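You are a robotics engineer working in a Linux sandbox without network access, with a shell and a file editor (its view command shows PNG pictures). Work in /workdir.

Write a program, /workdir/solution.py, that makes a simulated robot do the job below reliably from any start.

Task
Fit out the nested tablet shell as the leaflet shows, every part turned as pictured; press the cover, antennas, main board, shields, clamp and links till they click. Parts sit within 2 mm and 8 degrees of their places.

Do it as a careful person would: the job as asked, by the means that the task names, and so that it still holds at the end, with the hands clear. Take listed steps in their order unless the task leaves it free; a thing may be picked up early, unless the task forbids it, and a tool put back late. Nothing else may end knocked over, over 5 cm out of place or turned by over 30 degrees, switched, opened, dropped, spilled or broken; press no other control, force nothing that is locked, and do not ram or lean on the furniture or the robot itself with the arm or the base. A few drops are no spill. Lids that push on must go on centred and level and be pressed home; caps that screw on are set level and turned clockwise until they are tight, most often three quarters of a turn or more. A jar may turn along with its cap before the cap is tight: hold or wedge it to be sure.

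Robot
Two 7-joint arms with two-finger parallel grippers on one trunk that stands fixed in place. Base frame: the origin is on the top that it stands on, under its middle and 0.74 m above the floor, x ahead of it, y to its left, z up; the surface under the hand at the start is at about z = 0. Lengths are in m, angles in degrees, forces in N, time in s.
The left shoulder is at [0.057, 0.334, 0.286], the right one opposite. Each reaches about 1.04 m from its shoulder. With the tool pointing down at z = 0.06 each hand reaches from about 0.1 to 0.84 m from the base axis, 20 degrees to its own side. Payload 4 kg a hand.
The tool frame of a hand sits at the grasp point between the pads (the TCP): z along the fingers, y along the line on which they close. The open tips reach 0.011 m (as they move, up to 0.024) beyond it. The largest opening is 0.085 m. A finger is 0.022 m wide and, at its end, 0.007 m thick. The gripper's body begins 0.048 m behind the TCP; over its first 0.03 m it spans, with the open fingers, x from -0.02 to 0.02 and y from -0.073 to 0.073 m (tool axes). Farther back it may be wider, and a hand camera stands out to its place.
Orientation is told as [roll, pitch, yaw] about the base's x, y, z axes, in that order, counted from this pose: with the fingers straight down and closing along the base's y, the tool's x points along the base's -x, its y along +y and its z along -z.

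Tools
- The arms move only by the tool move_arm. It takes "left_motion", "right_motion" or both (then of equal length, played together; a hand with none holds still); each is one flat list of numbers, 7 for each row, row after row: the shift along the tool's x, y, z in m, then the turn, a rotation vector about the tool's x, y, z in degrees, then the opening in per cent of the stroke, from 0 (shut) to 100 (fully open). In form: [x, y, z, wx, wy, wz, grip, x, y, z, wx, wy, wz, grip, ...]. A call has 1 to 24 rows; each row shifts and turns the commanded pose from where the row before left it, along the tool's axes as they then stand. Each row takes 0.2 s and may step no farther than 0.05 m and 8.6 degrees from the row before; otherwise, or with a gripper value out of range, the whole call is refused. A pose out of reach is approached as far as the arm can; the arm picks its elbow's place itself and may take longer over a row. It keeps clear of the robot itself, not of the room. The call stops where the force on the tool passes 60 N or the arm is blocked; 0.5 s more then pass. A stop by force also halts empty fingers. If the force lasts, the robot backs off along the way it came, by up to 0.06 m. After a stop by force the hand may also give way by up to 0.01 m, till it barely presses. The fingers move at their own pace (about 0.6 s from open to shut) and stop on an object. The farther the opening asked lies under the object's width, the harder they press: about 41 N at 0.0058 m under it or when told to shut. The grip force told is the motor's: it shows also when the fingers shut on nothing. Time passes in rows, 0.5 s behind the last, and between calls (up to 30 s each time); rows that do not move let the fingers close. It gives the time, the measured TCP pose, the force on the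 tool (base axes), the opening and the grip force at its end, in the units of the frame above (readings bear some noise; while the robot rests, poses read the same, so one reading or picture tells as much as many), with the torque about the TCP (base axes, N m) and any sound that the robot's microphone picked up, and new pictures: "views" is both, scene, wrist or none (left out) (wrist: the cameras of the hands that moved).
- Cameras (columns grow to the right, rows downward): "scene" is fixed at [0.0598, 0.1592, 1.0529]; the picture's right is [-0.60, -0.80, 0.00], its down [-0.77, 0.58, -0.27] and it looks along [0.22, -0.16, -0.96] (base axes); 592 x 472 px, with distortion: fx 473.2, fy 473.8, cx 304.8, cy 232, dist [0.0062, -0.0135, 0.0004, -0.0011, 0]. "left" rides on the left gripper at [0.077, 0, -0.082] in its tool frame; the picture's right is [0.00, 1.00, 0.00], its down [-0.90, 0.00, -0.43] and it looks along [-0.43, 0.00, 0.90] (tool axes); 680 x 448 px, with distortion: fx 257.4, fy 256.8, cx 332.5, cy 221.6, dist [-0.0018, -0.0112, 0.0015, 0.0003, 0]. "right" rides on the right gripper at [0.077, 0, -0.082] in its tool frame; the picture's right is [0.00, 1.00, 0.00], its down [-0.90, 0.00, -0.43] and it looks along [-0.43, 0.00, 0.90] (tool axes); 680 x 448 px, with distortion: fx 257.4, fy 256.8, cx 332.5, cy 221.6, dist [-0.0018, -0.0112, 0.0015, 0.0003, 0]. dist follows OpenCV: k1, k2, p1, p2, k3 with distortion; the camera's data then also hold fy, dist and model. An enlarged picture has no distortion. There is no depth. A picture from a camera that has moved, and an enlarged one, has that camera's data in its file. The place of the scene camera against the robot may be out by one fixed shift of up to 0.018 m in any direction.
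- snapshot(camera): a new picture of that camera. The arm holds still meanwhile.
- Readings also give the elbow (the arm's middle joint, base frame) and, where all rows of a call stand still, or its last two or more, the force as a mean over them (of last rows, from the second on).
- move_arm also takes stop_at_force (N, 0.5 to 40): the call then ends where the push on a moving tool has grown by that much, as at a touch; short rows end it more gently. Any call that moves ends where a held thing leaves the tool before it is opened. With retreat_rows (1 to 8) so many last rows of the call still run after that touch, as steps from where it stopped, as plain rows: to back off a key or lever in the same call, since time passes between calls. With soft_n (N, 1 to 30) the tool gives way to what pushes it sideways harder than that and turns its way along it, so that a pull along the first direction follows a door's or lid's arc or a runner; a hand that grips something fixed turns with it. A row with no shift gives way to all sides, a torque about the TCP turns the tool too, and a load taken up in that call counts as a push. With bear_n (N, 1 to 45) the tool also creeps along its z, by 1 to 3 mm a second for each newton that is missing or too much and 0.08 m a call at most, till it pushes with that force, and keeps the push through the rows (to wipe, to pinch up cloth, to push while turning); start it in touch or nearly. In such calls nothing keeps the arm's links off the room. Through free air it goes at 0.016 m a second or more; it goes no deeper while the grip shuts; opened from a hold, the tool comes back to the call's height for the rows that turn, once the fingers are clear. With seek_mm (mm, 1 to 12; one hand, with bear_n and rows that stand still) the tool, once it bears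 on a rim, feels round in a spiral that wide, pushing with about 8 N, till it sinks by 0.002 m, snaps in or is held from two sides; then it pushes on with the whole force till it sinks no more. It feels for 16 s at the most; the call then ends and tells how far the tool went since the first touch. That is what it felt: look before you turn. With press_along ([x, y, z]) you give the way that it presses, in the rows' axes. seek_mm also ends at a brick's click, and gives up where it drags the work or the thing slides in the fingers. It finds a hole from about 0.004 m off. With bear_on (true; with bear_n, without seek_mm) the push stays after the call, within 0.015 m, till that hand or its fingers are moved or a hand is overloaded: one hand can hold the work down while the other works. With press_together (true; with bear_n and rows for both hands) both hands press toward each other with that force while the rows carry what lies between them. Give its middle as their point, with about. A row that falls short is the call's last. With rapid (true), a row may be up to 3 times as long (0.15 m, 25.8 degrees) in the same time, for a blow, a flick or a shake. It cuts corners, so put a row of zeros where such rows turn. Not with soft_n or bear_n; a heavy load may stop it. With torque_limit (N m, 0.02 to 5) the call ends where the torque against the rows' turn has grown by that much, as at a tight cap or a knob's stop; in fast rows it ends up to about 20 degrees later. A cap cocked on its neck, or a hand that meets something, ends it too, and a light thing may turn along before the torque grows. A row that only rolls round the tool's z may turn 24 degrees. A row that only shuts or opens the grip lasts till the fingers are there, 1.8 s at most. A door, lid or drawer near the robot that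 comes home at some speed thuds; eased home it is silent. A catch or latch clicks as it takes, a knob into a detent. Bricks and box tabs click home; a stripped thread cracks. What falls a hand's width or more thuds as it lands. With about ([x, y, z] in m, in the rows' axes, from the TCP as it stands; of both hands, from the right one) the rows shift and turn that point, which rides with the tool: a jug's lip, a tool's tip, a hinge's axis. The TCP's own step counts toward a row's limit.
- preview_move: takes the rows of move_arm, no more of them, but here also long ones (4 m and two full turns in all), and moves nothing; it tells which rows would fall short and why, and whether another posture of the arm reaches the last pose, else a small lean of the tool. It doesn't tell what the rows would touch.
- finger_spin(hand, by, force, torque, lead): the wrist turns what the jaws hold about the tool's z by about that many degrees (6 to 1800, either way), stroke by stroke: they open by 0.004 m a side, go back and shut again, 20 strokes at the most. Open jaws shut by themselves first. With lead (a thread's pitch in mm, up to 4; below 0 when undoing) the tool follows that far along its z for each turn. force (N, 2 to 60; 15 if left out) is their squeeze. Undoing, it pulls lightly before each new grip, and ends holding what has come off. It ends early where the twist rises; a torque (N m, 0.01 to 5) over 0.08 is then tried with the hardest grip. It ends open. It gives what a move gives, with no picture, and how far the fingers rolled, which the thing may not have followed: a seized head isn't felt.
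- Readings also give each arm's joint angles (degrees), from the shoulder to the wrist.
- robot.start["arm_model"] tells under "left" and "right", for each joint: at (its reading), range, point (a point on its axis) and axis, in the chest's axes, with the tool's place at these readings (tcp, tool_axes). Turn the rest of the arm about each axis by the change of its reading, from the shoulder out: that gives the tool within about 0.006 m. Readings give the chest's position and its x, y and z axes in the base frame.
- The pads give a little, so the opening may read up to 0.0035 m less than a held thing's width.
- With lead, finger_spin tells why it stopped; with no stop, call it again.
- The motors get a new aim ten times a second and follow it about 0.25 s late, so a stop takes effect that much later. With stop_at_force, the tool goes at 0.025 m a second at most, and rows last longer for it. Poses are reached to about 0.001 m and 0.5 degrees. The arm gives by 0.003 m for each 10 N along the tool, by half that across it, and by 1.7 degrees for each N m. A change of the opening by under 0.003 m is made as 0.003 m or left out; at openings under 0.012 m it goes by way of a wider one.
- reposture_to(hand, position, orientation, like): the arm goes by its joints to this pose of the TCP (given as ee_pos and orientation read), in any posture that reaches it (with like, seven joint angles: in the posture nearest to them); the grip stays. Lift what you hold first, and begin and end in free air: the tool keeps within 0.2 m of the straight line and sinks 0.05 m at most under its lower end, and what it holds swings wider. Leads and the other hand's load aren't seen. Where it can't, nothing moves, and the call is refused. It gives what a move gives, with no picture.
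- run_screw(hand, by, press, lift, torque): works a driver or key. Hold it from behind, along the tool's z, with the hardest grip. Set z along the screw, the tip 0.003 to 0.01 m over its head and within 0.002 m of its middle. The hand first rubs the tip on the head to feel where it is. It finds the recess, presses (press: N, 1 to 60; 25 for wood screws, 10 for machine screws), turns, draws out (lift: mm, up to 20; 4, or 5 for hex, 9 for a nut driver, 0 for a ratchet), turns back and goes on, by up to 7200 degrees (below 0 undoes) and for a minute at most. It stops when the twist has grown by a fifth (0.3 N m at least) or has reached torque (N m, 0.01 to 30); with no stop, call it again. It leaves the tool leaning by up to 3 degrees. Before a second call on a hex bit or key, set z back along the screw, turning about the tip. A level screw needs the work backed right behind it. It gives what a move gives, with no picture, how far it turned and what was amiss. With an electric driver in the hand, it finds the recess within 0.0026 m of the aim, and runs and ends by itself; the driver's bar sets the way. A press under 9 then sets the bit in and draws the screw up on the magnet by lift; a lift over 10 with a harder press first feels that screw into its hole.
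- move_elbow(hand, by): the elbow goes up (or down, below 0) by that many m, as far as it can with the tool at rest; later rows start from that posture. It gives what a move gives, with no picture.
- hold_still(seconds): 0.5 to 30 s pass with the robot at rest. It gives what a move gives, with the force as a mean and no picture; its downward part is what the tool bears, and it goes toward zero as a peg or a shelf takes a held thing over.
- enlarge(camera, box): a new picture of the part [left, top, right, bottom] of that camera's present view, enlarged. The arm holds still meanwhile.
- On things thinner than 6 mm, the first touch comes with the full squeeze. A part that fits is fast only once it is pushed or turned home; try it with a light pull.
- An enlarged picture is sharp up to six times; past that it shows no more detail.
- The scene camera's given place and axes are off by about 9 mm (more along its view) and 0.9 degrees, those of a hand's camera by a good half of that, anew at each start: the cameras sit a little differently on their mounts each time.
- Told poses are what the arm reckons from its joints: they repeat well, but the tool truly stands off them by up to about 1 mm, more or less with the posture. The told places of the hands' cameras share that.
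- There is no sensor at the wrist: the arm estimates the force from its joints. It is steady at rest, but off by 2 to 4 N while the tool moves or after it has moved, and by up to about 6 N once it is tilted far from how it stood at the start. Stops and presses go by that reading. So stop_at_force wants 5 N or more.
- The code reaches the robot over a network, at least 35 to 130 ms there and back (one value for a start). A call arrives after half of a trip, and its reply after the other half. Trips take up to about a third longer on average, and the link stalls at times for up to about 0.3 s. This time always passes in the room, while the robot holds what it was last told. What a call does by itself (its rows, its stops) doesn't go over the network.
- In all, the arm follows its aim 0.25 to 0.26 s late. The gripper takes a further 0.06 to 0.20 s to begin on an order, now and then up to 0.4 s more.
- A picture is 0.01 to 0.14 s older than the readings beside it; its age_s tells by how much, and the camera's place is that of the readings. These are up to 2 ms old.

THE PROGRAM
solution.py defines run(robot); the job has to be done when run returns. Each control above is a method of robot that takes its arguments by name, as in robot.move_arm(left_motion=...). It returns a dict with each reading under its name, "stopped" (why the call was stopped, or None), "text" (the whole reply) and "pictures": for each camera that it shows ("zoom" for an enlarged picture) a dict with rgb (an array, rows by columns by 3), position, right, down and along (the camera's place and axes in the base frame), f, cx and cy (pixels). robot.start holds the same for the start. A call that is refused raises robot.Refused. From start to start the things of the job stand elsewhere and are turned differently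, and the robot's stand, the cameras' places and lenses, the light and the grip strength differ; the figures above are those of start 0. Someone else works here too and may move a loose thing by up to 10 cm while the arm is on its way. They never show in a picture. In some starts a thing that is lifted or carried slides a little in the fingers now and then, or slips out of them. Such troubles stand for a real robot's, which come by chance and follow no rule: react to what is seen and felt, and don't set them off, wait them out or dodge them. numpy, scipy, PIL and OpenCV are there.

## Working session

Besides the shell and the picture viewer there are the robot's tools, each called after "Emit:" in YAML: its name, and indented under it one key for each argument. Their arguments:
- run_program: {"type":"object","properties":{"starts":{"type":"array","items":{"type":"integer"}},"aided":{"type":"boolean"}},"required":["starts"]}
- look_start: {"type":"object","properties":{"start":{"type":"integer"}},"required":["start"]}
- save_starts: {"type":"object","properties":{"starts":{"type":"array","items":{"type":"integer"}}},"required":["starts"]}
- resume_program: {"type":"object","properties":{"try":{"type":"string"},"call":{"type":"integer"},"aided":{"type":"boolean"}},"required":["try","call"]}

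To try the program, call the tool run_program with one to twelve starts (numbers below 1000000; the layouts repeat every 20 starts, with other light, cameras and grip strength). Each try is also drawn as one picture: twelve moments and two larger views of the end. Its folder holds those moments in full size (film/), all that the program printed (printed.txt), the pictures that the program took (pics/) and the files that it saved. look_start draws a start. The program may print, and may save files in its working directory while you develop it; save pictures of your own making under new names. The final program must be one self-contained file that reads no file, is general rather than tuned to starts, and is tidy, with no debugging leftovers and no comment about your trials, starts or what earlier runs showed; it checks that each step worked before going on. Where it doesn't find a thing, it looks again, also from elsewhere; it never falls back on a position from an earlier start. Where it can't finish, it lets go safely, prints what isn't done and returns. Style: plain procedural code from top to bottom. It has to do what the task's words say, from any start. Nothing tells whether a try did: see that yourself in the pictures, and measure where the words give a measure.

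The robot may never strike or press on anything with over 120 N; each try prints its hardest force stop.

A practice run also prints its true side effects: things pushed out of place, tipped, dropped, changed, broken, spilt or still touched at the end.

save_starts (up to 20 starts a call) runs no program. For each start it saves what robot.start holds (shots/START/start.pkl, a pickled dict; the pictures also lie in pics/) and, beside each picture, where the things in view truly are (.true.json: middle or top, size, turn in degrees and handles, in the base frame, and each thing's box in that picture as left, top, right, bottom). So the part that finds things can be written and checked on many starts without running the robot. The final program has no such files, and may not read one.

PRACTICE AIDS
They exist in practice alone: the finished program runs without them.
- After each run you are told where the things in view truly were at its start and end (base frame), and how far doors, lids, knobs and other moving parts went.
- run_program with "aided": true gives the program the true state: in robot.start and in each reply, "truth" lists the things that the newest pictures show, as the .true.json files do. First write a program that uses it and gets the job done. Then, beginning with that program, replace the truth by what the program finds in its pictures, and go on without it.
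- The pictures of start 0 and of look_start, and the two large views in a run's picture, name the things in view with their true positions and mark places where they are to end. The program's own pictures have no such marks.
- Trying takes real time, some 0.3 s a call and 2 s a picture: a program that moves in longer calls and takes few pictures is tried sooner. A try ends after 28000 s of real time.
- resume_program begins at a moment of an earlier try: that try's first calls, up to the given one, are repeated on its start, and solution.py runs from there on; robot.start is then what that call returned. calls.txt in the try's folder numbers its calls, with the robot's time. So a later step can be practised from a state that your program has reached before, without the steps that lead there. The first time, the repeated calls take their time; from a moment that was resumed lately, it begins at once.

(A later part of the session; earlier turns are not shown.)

```bash
cd /workdir && cat src/g_*.py; cat mk.sh; cat ld.py; cat lg2.sh sh.sh
```

```text
# ---------------------------------------------------------------- the job

TRIES = 20


def misplacement(kind, frame, goal):
    """How far the worst corner of a part lies from where it belongs, seen from above."""
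    error = relative(goal, frame)
    angle = wrap(yaw_of(error), kind.period) if kind.period else 0.0
    outline = corners(kind.size[0] / 2, kind.size[1] / 2)
    return np.abs(outward(level_frame(*error.origin[:2], 0, angle), outline) - outline).max()


def choose_carry(job, seat, place):
    """The cheapest carry that an arm can follow, if any; its hand has the bench to itself afterwards."""
    for carry in plan(job, seat, place)[:12]:
        hand = carry.hand
        take_turn(hand, job.hands)
        start, goal = (gripping(hand, compose(hand.shell, end), carry.grip) for end in (carry.start, carry.goal))
        if can_follow(hand, [raised(start, 30), start, raised(start, 20), raised(goal, 20), goal]):
            return carry
    return None


def look_at(job, seat, place):
    """Examines a part, if it can with the hand that will take it; gives that hand and the part's frame in the shell."""
    kind = seat.kind
    lookers = [(hand, hand.pose.yaw) for hand in sorted(job.hands, key=lambda hand: hand.parked)]
    carry = misplacement(kind, place, frame_of(seat)) > 4 and choose_carry(job, seat, place)
    if carry:
        lookers.insert(0, (carry.hand, yaw_of(compose(carry.hand.shell, carry.start)) + carry.grip.yaw))
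    for hand, yaw in lookers:
        try:
            take_turn(hand, job.hands)
            support, frame = examine(hand, kind, compose(hand.shell, place), yaw)
        except OutOfSight:
            continue
        place = relative(hand.shell, frame)
        if support < 0.85 and misplacement(kind, place, frame_of(seat)) > 4 and is_part_of_another(job, seat, place):
            raise Missing(f"what looks like the {kind.name} is something else")
        note_stand(job, seat, place)
        return hand, place
    raise Missing(f"no camera gets over the {kind.name}")


def is_part_of_another(job, seat, place):
    """Whether a part at this place would be sunk into another one, or into the nest's rim."""
    tops = [frame.origin[2] + other.kind.size[2] for other, frame in others_at(job, seat, place)]
    if np.all(np.abs(place.origin[:2]) < NEST_HALF) and np.any(np.abs(place.origin[:2]) > INNER_HALF):
        tops.append(RIM_LEVEL)
    return outward(place, UP * seat.kind.size[2])[2] < max(tops, default=-np.inf) + 1.5


def note_stand(job, seat, place):
    """If the part lies on a stand, notes that; whatever else was taken to lie there lies elsewhere."""
    if (abs(place.origin[2] - STAND_LEVEL + seat.kind.skirt) > 0.01 or tilt_of(place) > 0.1
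            or np.all(np.abs(place.origin[:2]) < NEST_HALF)):
        return
    former = job.stands.pop(seat, None)
    for other, stand in list(job.stands.items()):
        if other not in job.fitted and overlap(seat.kind, place, other.kind, stand):
            del job.stands[other]
            if other.kind is seat.kind and former:
                job.stands[other] = former
    job.stands[seat] = place


def carry_on(job, seat, looker, carry):
    """Carries a part that has just been examined; gives the frame at which it was let go."""
    hand, start = carry.hand, compose(carry.hand.shell, carry.start)
    job.failed.append(carry)
    if hand is not looker:
        _, start = examine(hand, seat.kind, start, yaw_of(start) + carry.grip.yaw)
    grip = take(hand, seat.kind, start, carry.grip)
    job.failed.clear()
    set_down(hand, seat.kind, carry.goal, grip)
    return carry.goal


def in_seat(hand, seat, place):
    """Whether a part that the hand has just looked at lies in its seat."""
    if misplacement(seat.kind, place, frame_of(seat)) > 4:
        return False
    return misplacement(seat.kind, relative(sight_shell(hand), compose(hand.shell, place)), frame_of(seat)) < 1.6


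def advance(job, seat, hand, place):
    """Takes the next step with a part that the hand has just examined; gives where it lies then, or None once it is home."""
    kind, home, done = seat.kind, frame_of(seat), job.attempts
    if in_seat(hand, seat, place) and done["press"] <= done["slide"]:
        done["press"] += 1
        return None if press(job.hands, seat) else home
    relief = bench_relief(job, seat)
    if misplacement(kind, place, home) < 9 and done["slide"] < 2:
        done["slide"] += 1
        drag(job.hands, kind, place, home, relief)
        return home
    carry = choose_carry(job, seat, place) if len(job.failed) < 3 else None
    if carry:
        goal = carry_on(job, seat, hand, carry)
        done.clear()
        return goal
    goal = roomier_place(kind, place, relief)
    job.failed.clear()
    drag(job.hands, kind, place, goal, relief)
    return goal


def fit_one(job, seat, place):
    """Finds a part, from this place on, brings it into its seat and presses it home, trying anew after each mishap.
    Tells whether all went smoothly."""
    places = search(job, seat, place and place.origin)
    job.failed, job.attempts = [], Counter()
    for hand in job.hands:
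        hand.clicked = False
    smooth = True
    for _ in range(TRIES):
        try:
            place = place or next(places, None)
            if place is None:
                break
            place = advance(job, seat, *look_at(job, seat, place))
            if place is None:
                job.fitted.append(seat)
                return smooth
            places = search(job, seat, place.origin)
        except Missing as trouble:
            print(f"{trouble}; looking elsewhere")
            place, smooth = None, False
        except Trouble as trouble:
            print(f"{trouble}; trying again")
            hand = min(job.hands, key=lambda each: each.parked)
            place, places, smooth = None, search(job, seat, inward(hand.shell, hand.tool.origin)), False
            let_go(hand)
    raise Trouble(f"the {seat.kind.name} could not be fitted")


def lies_on(upper, lower):
    apart = np.abs([upper.x - lower.x, upper.y - lower.y])
    return upper.level > lower.level and np.all(2 * apart < np.add(upper.kind.size, lower.kind.size)[:2])


def recheck(job):
    """Makes sure that the earlier parts which merely lie in their brackets, with nothing on them, are still there."""
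    for seat in job.fitted[:-1]:
        if seat.press is None and not any(lies_on(other, seat) for other in job.fitted):
            job.fitted.remove(seat)
            fit_one(job, seat, frame_of(seat))


def run(robot):
    hands = [make_hand(robot, name) for name in ("left", "right")]
    job = SimpleNamespace(hands=hands, mats=[], stands={}, fitted=[], failed=[], attempts=Counter())
    try:
        find_shell(hands)
        find_stands(job)
        for seat in SEATS:
            if not fit_one(job, seat, job.stands.get(seat)) or seat is SEATS[-1]:
                recheck(job)
        print("All parts are fitted.")
    except (Trouble, robot.Refused) as trouble:
        print(f"Stopped: {trouble}. Not done:", ", ".join(seat.kind.name for seat in SEATS if seat not in job.fitted))
    for hand in sorted(hands, key=lambda each: each.parked):
        try:
            let_go(hand)
            park(hand)
        except (Trouble, robot.Refused) as trouble:
            print(f"The {hand.name} hand stays where it is: {trouble}")
#!/bin/bash
# mk.sh "python args for dev_run"
cat src/*.py devlib.py > solution.py
printf '\ndef run(robot):\n    dev_run(robot,%s)\n' "$1" >> solution.py
python3 -c "import ast;ast.parse(open('solution.py').read())"
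import glob,pickle,sys,time
for f in sorted(glob.glob('src/*.py')): exec(open(f).read())
np.set_printoptions(precision=2,suppress=True,linewidth=200)
KINDS={s.kind.name:s.kind for s in SEATS}
def unplain(o):
    if isinstance(o,tuple) and len(o)==2 and isinstance(o[0],str) and o[0][0]=='#':
        return Frame(*o[1]) if o[0]=='#F' else Pose(*o[1]) if o[0]=='#P' else SimpleNamespace(**{k:unplain(v) for k,v in o[1].items()})
    return o
def fits(run): return [(n,unplain(v),g,F,s) for n,v,g,F,s in pickle.load(open(glob.glob('runs/%s*/fits.pkl'%run)[0],'rb'))]
def overlay(v,kind,F,col=(255,0,255)):
    im=v.image.copy()
    p,n,d=edges_of(kind); eye=inward(F,v.camera.origin)
    p=p-np.outer(d*(np.sum((eye-p)*n,-1)>0),UP)
    for q in project(v,outward(F,p)): cv2.circle(im,(int(round(q[0]*8)),int(round(q[1]*8))),8,col,-1,cv2.LINE_AA,3)
    return im
def load_job(name):
    d=pickle.load(open('runs/'+name,'rb')); hands=[unplain(h) for h in d['hands']]
    return SimpleNamespace(hands=hands,fitted=[SEATS[n] for n in d['fitted']],failed=[],mats=[Frame(*m) for m in d.get('mats',[])],stands={SEATS[n]:Frame(*f) for n,f in d.get('stands',{}).items()})
#!/bin/bash
python3 lg.py "$@" | sed 's/ [0-9]*:[lr]\(-\?[0-9]\+\)\?\b//g; s/DEV DROP at /D/g; s/GAVE UP could not be fitted/GAVEUP/g; s/what looks like is something else/else/g; s/do not get down beside /notdown/g; s/did not close on /noclose/g; s/the \(left\|right\) hand did not get through (something holds it back)/heldback/g; s/the \(left\|right\) hand did not get through (stopped in[^>]*/stopped/g; s/\.\]/]/g; s/\. / /g; s/held thing left the tool/SLIP/g' | tr -s ' \n' | grep -v '^ *$' | grep -v '^ *[0-9]*: [lr][-0-9]* <D0.[0-9]*> [lr][-0-9]* ok *$' | cut -c1-${W:-230}
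#!/bin/bash
# sh.sh RUN_START STEP [maxlines]: log of one step
awk -v n=$2 '/^=====/{on=($2==n)} on' runs/$1*/log.txt | grep -v "stops so far: 1'\]\|^STATE\|TRUTH" | sed 's/; the commanded pose is now the measured one//; s/  */ /g' | cut -c1-${4:-150} | head -${3:-30}
```

```bash
cd /workdir && cat devlib.py
```

```text
import pickle,time,os,traceback,builtins
cv2.setNumThreads(1)
LOG=open('log.txt','w',buffering=1); JL=open('joints.txt','w',buffering=1)
def print(*a): builtins.print(*a,file=LOG)
np.set_printoptions(precision=2,suppress=True,linewidth=200)
KN={'kitted charging board':CHARGING_BOARD,'vibration motor':MOTOR,'headphone jack':JACK,'volume key block':KEYS,'rear camera':REAR_CAMERA,'front camera':FRONT_CAMERA,'battery cell':CELL,'speaker box':SPEAKER,'port cover':COVER,'ribbon clamp':CLAMP,'main board':MAIN_BOARD,'large shield':LARGE_SHIELD,'small shield':SMALL_SHIELD,'antenna':ANTENNA,'battery link':LINK}
def plain(o):
    if isinstance(o,Frame): return ('#F',tuple(o))
    if isinstance(o,Pose): return ('#P',tuple(o))
    if isinstance(o,SimpleNamespace): return ('#N',{k:plain(v) for k,v in vars(o).items() if k!='robot'})
    return o
def unplain(o):
    if isinstance(o,tuple) and len(o)==2 and isinstance(o[0],str) and o[0][0]=='#':
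        return Frame(*o[1]) if o[0]=='#F' else Pose(*o[1]) if o[0]=='#P' else SimpleNamespace(**{k:unplain(v) for k,v in o[1].items()})
    return o
CALLS=[0]; ROBOT=[None]; T0=time.time()
def save_job(job,name):
    pickle.dump(dict(calls=CALLS[0],hands=[plain(h) for h in job.hands],fitted=[SEATS.index(s) for s in job.fitted],
        mats=[tuple(m) for m in job.mats],stands={SEATS.index(s):tuple(f) for s,f in job.stands.items()}),open(name,'wb')); print('STATE',name,'after call',CALLS[0],'real %.0fs cpu %.0fs'%(time.time()-T0,time.process_time()))
def load_job(robot,name):
    d=pickle.load(open(name,'rb')); hands=[unplain(h) for h in d['hands']]; CALLS[0]=d['calls']
    for h in hands: h.robot=robot
    return SimpleNamespace(hands=hands,fitted=[SEATS[n] for n in d['fitted']],failed=[],mats=[Frame(*m) for m in d.get('mats',[])],stands={SEATS[n]:Frame(*f) for n,f in d.get('stands',{}).items()})
class Spy:
    def __init__(s,robot): s.r=robot; s.start=robot.start; s.Refused=robot.Refused; s.last=None; s.truth=None; ROBOT[0]=s; s.joints={}
    def __getattr__(s,n):
        f=getattr(s.r,n)
        def g(**k):
            CALLS[0]+=1
            try: r=f(**k)
            except s.Refused as e: print('   ## REFUSED',CALLS[0],n,e); raise
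            if n in('reposture_to','move_elbow'): print('   elbow',n,k['hand'],s.joints.get(k['hand']),'->',r[k['hand']+'_joint angles'],'t=%.0f'%r['time'],r['stopped'] or '')
            s.last=r
            s.joints.update({h:r[h+'_joint angles'] for h in ('left','right') if h+'_joint angles' in r})
            for h in ('left','right'):
                if n=='move_arm' and h+'_motion' in k: builtins.print(CALLS[0],h,*r[h+'_ee_pos'],*r[h+'_orientation'],*r[h+'_joint angles'],*r[h+'_elbow'],file=JL)
            if r.get('truth'): s.truth=r['truth']
            extra=[l for l in r['text'].split('\n') if not l.startswith(('left','right','time','chest','stops so far')) and l.strip()] if n in('move_arm','hold_still') else []
            if n=='preview_move' and 'fall short' in r['text']: extra=[r['text'][r['text'].find('(row'):][:70]]
            if extra or r.get('stopped'): print('   ##',CALLS[0],n,'t=%.0f'%r.get('time',0),extra)
            return r
        return g
def overlay(v,kind,F,col=(255,0,255)):
    im=v.image.copy()
    p,n,d=edges_of(kind); eye=inward(F,v.camera.origin)
    p=p-np.outer(d*(np.sum((eye-p)*n,-1)>0),UP)
    for q in project(v,outward(F,p)): cv2.circle(im,(int(round(q[0]*8)),int(round(q[1]*8))),8,col,-1,cv2.LINE_AA,3)
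    return im
NF=[0]; KEEP=[]
def record(tag,kind,views,F,**more):
    n=NF[0]; NF[0]+=1
    truth=[t for t in ROBOT[0].truth or [] if KN.get(t['name']) is kind]
    pickle.dump(dict(tag=tag,kind=kind.name,views=[plain(v) for v in views],F=tuple(F),truth=truth,**more),open('rec%03d.pkl'%n,'wb'))
    ims=[overlay(v,kind,F) for v in views]; ims=[cv2.resize(i,(i.shape[1]*400//i.shape[0],400)) for i in ims]
    cv2.imwrite('rec%03d.jpg'%n,np.hstack(ims)[...,::-1])
    return n,truth
_cv=close_view
def close_view(hand,points):
    KEEP.append(_cv(hand,points)); del KEEP[:-2]; return KEEP[-1]
_fib=fit_in_both; TRIED=[]
def fit_in_both(*a,**k):
    r=_fib(*a,**k)
    if not k: TRIED.append(r)
    return r
_ex=examine
def examine(hand,kind,guess,yaw):
    del TRIED[:]
    try: r=_ex(hand,kind,guess,yaw); return r
    finally:
        if TRIED:
            s,F=max(TRIED,key=lambda t:t[0]); n,truth=record('exam',kind,KEEP,F,guess=tuple(guess),shell=tuple(hand.shell)); P=relative(hand.shell,F)
            mid=outward(F,UP*kind.size[2]/2); t=min(truth,key=lambda t:np.linalg.norm(np.array(t['centre'])*1000-mid),default=None)
            print('   exam#%d %s sup %.2f/%d'%(n,hand.name[0],s,len(TRIED)),P.origin[:2].round(1),'z %.1f yaw %.0f tilt %.1f'%(F.origin[2],yaw_of(P),tilt_of(F)),'moved %.1f'%np.linalg.norm((F.origin-guess.origin)[:2]),
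                  *(['| true',(np.array(t['centre'])*1000-mid).round(1),'tilt',t['tilt']] if t else []))
_co=confirm
def confirm(hand,kind,frame):
    try: r=_co(hand,kind,frame); return r
    finally:
        F,s=fit_part(KEEP[-1],kind,frame,2.5,2.0); n,_=record('conf',kind,KEEP[-1:],F); print('   conf#%d sup %.2f'%(n,s),relative(frame,F).origin[:2])
_go=go
def go(hand,goal,step=35.0,**k):
    c=CALLS[0]; _go(hand,goal,step,**k)
    if k: print('   nudged %d'%(CALLS[0]-c),hand.tool.origin-goal.position,'F',hand.force)
_mv=move
def move(hand,goal,step=35.0,**o):
    r=_mv(hand,goal,step,**o)
    if step<=2: print('   push',hand.tool.origin-goal.position,'F',hand.force)
    return r
_so=set_opening
def set_opening(hand,o):
    r=_so(hand,o); print('   open %.1f gap %.1f sq %.1f'%(o,hand.gap,hand.squeeze),'F',hand.force,'t=%.1f'%r['time']); return r
_fb=find_bosses
def find_bosses(view,shell,search):
    r=_fb(view,shell,search)
    if search<10: BOS[:]=list(r[0])
    return r
BOS=[]
_ss=sight_shell
def sight_shell(hand):
    S=_ss(hand); here=inward(hand.shell,hand.tool.origin)*[1,1,0]
    print('   shell',len(BOS),inward(hand.shell,outward(S,here))-here,'%.2f'%yaw_of(relative(hand.shell,S))); LASTSHELL[:]=[S]; return S
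LASTSHELL=[]
_take=take
def take(hand,kind,frame,g):
    print('  carry',hand.name,'grip',g.yaw,g.lean,g.tips,'drop %.1f'%g.drop,'d %.0f'%np.linalg.norm(wrist_from_shoulder(hand,gripping(hand,frame,g))))
    return _take(hand,kind,frame,g)
DROPS={}; STEP=[0]
_sd=set_down
def set_down(hand,kind,goal,grip):
    if not any(np.allclose(goal.origin,frame_of(s).origin) and s.kind is kind for s in SEATS): print('  REST',goal.origin,'%.0f'%yaw_of(goal))
    if DROPS.get(STEP[0]):
        share=DROPS[STEP[0]].pop(0); end=unwound(hand,carrying(hand,kind,compose(hand.shell,goal),grip))
        frames=path(hand,hand.pose,end,18,7.5); k=int(share*len(frames)); tail=frames[max(k-8,0):k+3]
        if k>8: send(hand,frames[:k-8])
        rows=rows_along(hand.aim,tail,hand.opening); hand.opening=grip.width+3
        for n in range(min(k,8),len(tail)): rows[7*n+6]=100*hand.opening/STROKE
        take_reading(hand,hand.robot.move_arm(**{hand.name+'_motion':rows},views='none'))
        hand.aim,hand.pose=hand.tool,unwound(hand,pose_of(hand.tool)); hand.squeeze=0
        raise Trouble('DEV DROP at %.2f'%share)
    return _sd(hand,kind,goal,grip)
_ch=check_hold
def check_hold(hand,kind,grip):
    F=held_frame(hand,grip)
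    try: r=_ch(hand,kind,grip)
    finally: n,_=record('hold',kind,KEEP[-1:],held_frame(hand,grip),grip=tuple(grip))
    v=KEEP[-1]; al=turn('z',grip.yaw)[:,0]; s,d=max((edge_support(v,kind,held_frame(hand,grip._replace(tips=grip.tips+al*x))),x) for x in np.arange(-5,5.1,0.25))
    print('  SLID' if abs(d)>1.3 or s<0.45 else '   hold',n,d,'sup0 %.2f sup %.2f'%(edge_support(v,kind,held_frame(hand,grip)),s),'gap %.1f'%hand.gap); return r
_is=in_seat
def in_seat(hand,seat,place):
    del LASTSHELL[:]; r=_is(hand,seat,place); frame=compose(hand.shell,place)
    if LASTSHELL: e=relative(frame_of(seat),relative(LASTSHELL[0],frame)); print('  INSEAT' if r else '  OFFSEAT',e.origin,'%.1f'%yaw_of(e),'tilt %.1f'%tilt_of(e))
    return r
_pr=press
def press(hands,seat):
    r=_pr(hands,seat); print('  HOME' if r else '  NOT HOME'); return r
def show_truth(robot,kind,shell):
    for t in robot.truth or []:
        if KN.get(t['name']) is kind: print('   TRUTH',t['name'],inward(shell,np.array(t['centre'])*1000)[:2],t['yaw'],'tilt',t['tilt'],t['foot_top_z'])
_fo=fit_one; UPTO=[19]
RE=[False]; NORE=[False]
def fit_one(job,seat,place):
    n=SEATS.index(seat); JOB[:]=[job]
    if RE[0]: print('  RECHECK',n)
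    else:
        save_job(job,'j%02d.pkl'%n); STEP[0]=n
        if n>=UPTO[0]: raise Trouble('dev stop')
        print('=====',n,seat.kind.name)
    try: return _fo(job,seat,place) or NORE[0]
    except Trouble as e:
        if not GO_ON: raise
        print('  GAVE UP',e); job.fitted.append(seat); return True
    finally: show_truth(ROBOT[0],seat.kind,job.hands[0].shell)
_re=recheck
def recheck(job):
    RE[0]=True
    try: _re(job)
    finally: RE[0]=False
_dr=drag
def drag(hands,kind,frame,goal,relief):
    print('  DRAG',(goal.origin-frame.origin)[:2].round(0),'%.0f'%wrap(yaw_of(goal)-yaw_of(frame),kind.period or 1)); _dr(hands,kind,frame,goal,relief)
_ho=hover
def hover(hands,point,yaw):
    h,t=_ho(hands,point,yaw); print('   hover',h.name,'lean',t.lean); return h,t
JOB=[]; GO_ON=False
_run=run
def dev_run(robot,state=None,upto=19,drop=0.0,tries=8,go_on=False,skip=(),norecheck=False):
    global TRIES,GO_ON
    robot=Spy(robot); UPTO[0]=upto; TRIES=tries; GO_ON=go_on; NORE[0]=norecheck
    rng=np.random.default_rng(int(abs(sum(robot.start['left_ee_pos']))*1e4)+upto)
    for n in range(19):
        if rng.random()<drop and n not in skip: DROPS[n]=[rng.uniform(0.05,0.98)]
    try:
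        if state:
            job=load_job(robot,'/workdir/runs/'+state)
            if not job.stands: find_stands(job)
            for seat in SEATS[len(job.fitted):]:
                try:
                    if not fit_one(job,seat,job.stands.get(seat)) or seat is SEATS[-1]: recheck(job)
                except Trouble as e: print('Stopped',e); break
        else: _run(robot)
        if JOB and len(JOB[0].fitted)==19:
            for h,v,_,_ in overlook(JOB[0].hands,0,0,125,0)[:1]: cv2.imwrite('end.jpg',close_view(h,outward(h.shell,corners(125,80))).image[...,::-1])
        print('END real %.0fs'%(time.time()-T0))
    except Exception: print('CRASH',traceback.format_exc())
_ov=overlook; NO=[0]
def overlook(hands,x,y,half,yaw):
    r=_ov(hands,x,y,half,yaw)
    if r:
        pickle.dump(dict(pics=[(plain(h),plain(v),m,hf) for h,v,m,hf in r],truth=ROBOT[0].truth,step=STEP[0]),open('over%02d.pkl'%NO[0],'wb'))
        print('   over#%d'%NO[0],r[0][0].name,'at %.0f %.0f'%(x,y),'z %.0f'%r[0][0].pose.position[2]); NO[0]+=1
    return r
_ac=adjust_camera
def adjust_camera(hand,sightings):
    m=_ac(hand,sightings); print('   calib',hand.name,len(sightings),len(sightings[-1][1]),'yaw %.0f z %.0f miss %.3f'%(hand.pose.yaw,hand.pose.position[2],m),hand.shell.origin[:2],'%.2f'%yaw_of(hand.shell)); return m
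_cf=can_follow
def can_follow(hand,poses):
    r=_cf(hand,poses)
    if not r and all(within_reach(hand,p) for p in poses):
        f=lambda p:'(%s yaw %.0f lean %.0f d %.0f az %.0f)'%(p.position.round(),unwound(hand,p).yaw,p.lean,np.linalg.norm(wrist_from_shoulder(hand,p)),bearing(hand,p))
        print('   CANNOT',hand.name,'J',ROBOT[0].joints.get(hand.name),'->',f(poses[0]),'..',f(poses[-1]))
    return r
```

```bash
cd /workdir; cat s18.py; cat s17.py; ls runs/034_start103 | head -30; ls runs/034_*/rec*.pkl | wc -l; ls runs/034_*/over*.pkl | wc -l; du -sh runs; df -h . | tail -1
```

```text
from ld import *
KN={'kitted charging board':CHARGING_BOARD,'vibration motor':MOTOR,'headphone jack':JACK,'volume key block':KEYS,'rear camera':REAR_CAMERA,'front camera':FRONT_CAMERA,'battery cell':CELL,'speaker box':SPEAKER,'port cover':COVER,'ribbon clamp':CLAMP,'main board':MAIN_BOARD,'large shield':LARGE_SHIELD,'small shield':SMALL_SHIELD,'antenna':ANTENNA,'battery link':LINK}
best={}
for f in sorted(glob.glob('runs/034*/over*.pkl')):
    o=pickle.load(open(f,'rb'))
    if o['step']==0: continue
    h,v,m,hf=o['pics'][0]; v=unplain(v)
    for t in o['truth']:
        if t['name'] in KN and t['tilt']>60:
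            c=np.array(t['centre'])*1000; px=project(v,c); res=v.focal[0]/np.linalg.norm(c-v.camera.origin)
            if not (40<px[0]<v.image.shape[1]-40 and 40<px[1]<v.image.shape[0]-40): continue
            key=(t['name'],round(t['tilt']/45),f[14:17])
            if res>best.get(key,(0,))[0]:
                r=int(20*res); im=cv2.getRectSubPix(v.image,(2*r,2*r),tuple(map(float,px))); im=cv2.resize(im,(220,220),interpolation=cv2.INTER_CUBIC)
                cv2.putText(im,'%s %d %s'%(t['name'][:10],t['tilt'],f[14:17]),(2,14),0,0.5,(255,0,255),1); best[key]=(res,im)
ims=[best[k][1] for k in sorted(best)]; ims+=[ims[0]*0]*(-len(ims)%8)
cv2.imwrite('v/t.png',np.vstack([np.hstack(ims[i:i+8]) for i in range(0,len(ims),8)])[...,::-1])
from ld import *
import re
KN={'kitted charging board':CHARGING_BOARD,'vibration motor':MOTOR,'headphone jack':JACK,'volume key block':KEYS,'rear camera':REAR_CAMERA,'front camera':FRONT_CAMERA,'battery cell':CELL,'speaker box':SPEAKER,'port cover':COVER,'ribbon clamp':CLAMP,'main board':MAIN_BOARD,'large shield':LARGE_SHIELD,'small shield':SMALL_SHIELD,'antenna':ANTENNA,'battery link':LINK}
rows=[]
for f in sorted(glob.glob('runs/%s*/log.txt'%sys.argv[1])):
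    d=f[:-7]; txt=open(f).read()
    for blk in txt.split('===== ')[1:]:
        n=int(blk.split()[0]); blk=blk.split('RECHECK')[0]
        m=re.search(r'(DEV DROP|held thing left the tool\); trying).*?over#(\d+) \w+ at (-?\d+) (-?\d+)',blk,re.S)
        if not m: continue
        o=pickle.load(open(d+'over%02d.pkl'%int(m.group(2)),'rb')); h=unplain(o['pics'][0][0]); at=np.array([int(m.group(3)),int(m.group(4))])
        T=[(inward(h.shell,np.array(t['centre'])*1000),t) for t in o['truth'] if KN.get(t['name']) is SEATS[n].kind]
        ok='GAVE UP' not in blk
        if not T: rows.append((n,d[-4:-1],'?',ok,m.group(2))); continue
        p,t=min(T,key=lambda x:np.linalg.norm(x[0][:2]-at))
        rows.append((n,d[-4:-1],'(%4.0f,%4.0f) d%3.0f foot %2.0f tilt %3d'%(*p[:2],np.linalg.norm(p[:2]-at),t['foot_top_z'][0]*1000,t['tilt']),ok,m.group(2)))
for r in sorted(rows):
    if not r[3] or 'tilt   0' not in r[2]: print('%2d %-8s'%(r[0],SEATS[r[0]].kind.name[:8]),r[1],r[2],'ok' if r[3] else 'FAIL','o'+r[4])
print(len(rows),sum(r[3] for r in rows))
calls.txt
end.jpg
film
film.png
j00.pkl
j01.pkl
j02.pkl
j03.pkl
j04.pkl
j05.pkl
j06.pkl
j07.pkl
j08.pkl
j09.pkl
j10.pkl
j11.pkl
j12.pkl
j13.pkl
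j14.pkl
j15.pkl
j16.pkl
j17.pkl
j18.pkl
joints.txt
log.txt
over00.pkl
over01.pkl
over02.pkl
over03.pkl
over04.pkl
1288
1866
15G	runs
/dev/vda        252G   17G   65G  21% /
```

```bash
cd /workdir && python3 s18.py && python3 s17.py 034
```

```text
 1 port cov 108 ( 192, -31) d 34 foot  1 tilt  12 ok o8
 1 port cov 110 ( 253, -22) d 53 foot  5 tilt 180 ok o8
 1 port cov 117 ( 286, -87) d 58 foot  5 tilt 180 ok o8
 1 port cov 119 ( 292, -86) d 71 foot  5 tilt 180 FAIL o8
 2 speaker  104 ( 147,  37) d 59 foot  0 tilt 180 ok o9
 2 speaker  112 ( 146,  -3) d 27 foot  0 tilt 148 ok o9
 4 motor    117 ( 182, -39) d102 foot  0 tilt 180 ok o11
 4 motor    119 ( 226, -99) d 25 foot  0 tilt 180 FAIL o16
 5 headphon 101 ( 237, -49) d201 foot  5 tilt 180 FAIL o14
 5 headphon 108 (  34,  54) d 14 foot 14 tilt 165 FAIL o10
 5 headphon 110 (  47,  64) d  6 foot 14 tilt 180 FAIL o12
 5 headphon 112 ( 298,-130) d 46 foot  5 tilt 180 FAIL o29
 5 headphon 119 ( 253,-102) d 50 foot  5 tilt 180 FAIL o54
 6 volume k 104 ( 161,  31) d 72 foot  0 tilt 149 ok o41
 6 volume k 117 ( 336, -57) d 60 foot  5 tilt 180 ok o24
 7 front ca 103 (-278,-110) d 35 foot  5 tilt  90 FAIL o13
 7 front ca 104 (-316, -73) d 47 foot  5 tilt 180 FAIL o42
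 7 front ca 110 (-255,-124) d 33 foot  5 tilt  90 FAIL o47
 7 front ca 117 (-313, -56) d 58 foot  5 tilt 180 FAIL o27
 8 rear cam 104 (-108, -54) d 61 foot 13 tilt  18 FAIL o87
10 antenna  101 ( -62,  59) d142 foot 14 tilt   0 FAIL o62
10 antenna  104 (-158, -31) d 66 foot  0 tilt 180 FAIL o89
10 antenna  117 ( -61,  60) d176 foot 14 tilt   0 FAIL o64
11 main boa 108 (-180,  33) d 41 foot  5 tilt   0 FAIL o46
11 main boa 112 (-165,  21) d 43 foot  0 tilt   5 FAIL o76
11 main boa 117 (-189,  62) d 29 foot  1 tilt  14 ok o99
12 large sh 103 ( -84,  26) d 13 foot 17 tilt   5 ok o51
13 small sh 101 (-282,  29) d 62 foot  7 tilt  17 FAIL o111
13 small sh 110 (-143,  -6) d 36 foot  0 tilt  25 ok o84
13 small sh 119 (-288,  -5) d 38 foot  5 tilt  31 ok o141
14 ribbon c 108 ( -97, -27) d 33 foot 14 tilt 176 FAIL o51
14 ribbon c 117 (-202,  22) d 40 foot  5 tilt 180 FAIL o101
14 ribbon c 119 ( -89, -11) d 34 foot 14 tilt   8 ok o142
15 battery  101 ( 240,  23) d 45 foot  5 tilt  14 FAIL o115
15 battery  104 ( 141,  51) d 52 foot  0 tilt  17 FAIL o170
15 battery  110 (  77,   3) d 46 foot 14 tilt   5 ok o85
15 battery  112 ( 141,  -9) d 40 foot  5 tilt  13 ok o80
15 battery  117 (  66,  17) d 33 foot 14 tilt   5 ok o136
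15 battery  119 ( 184,  11) d 46 foot  0 tilt   3 ok o157
16 battery  108 ( 161, -14) d 44 foot  0 tilt  13 FAIL o89
16 battery  110 ( 295, -23) d 47 foot  5 tilt  11 FAIL o86
16 battery  119 (  44, -31) d 26 foot 12 tilt   0 FAIL o158
17 battery  104 ? FAIL o221
17 battery  108 ? ok o124
17 battery  117 ? ok o137
18 battery  108 ? ok o125
18 battery  110 ? FAIL o122
18 battery  112 ? ok o130
18 battery  119 ? FAIL o193
79 51
```

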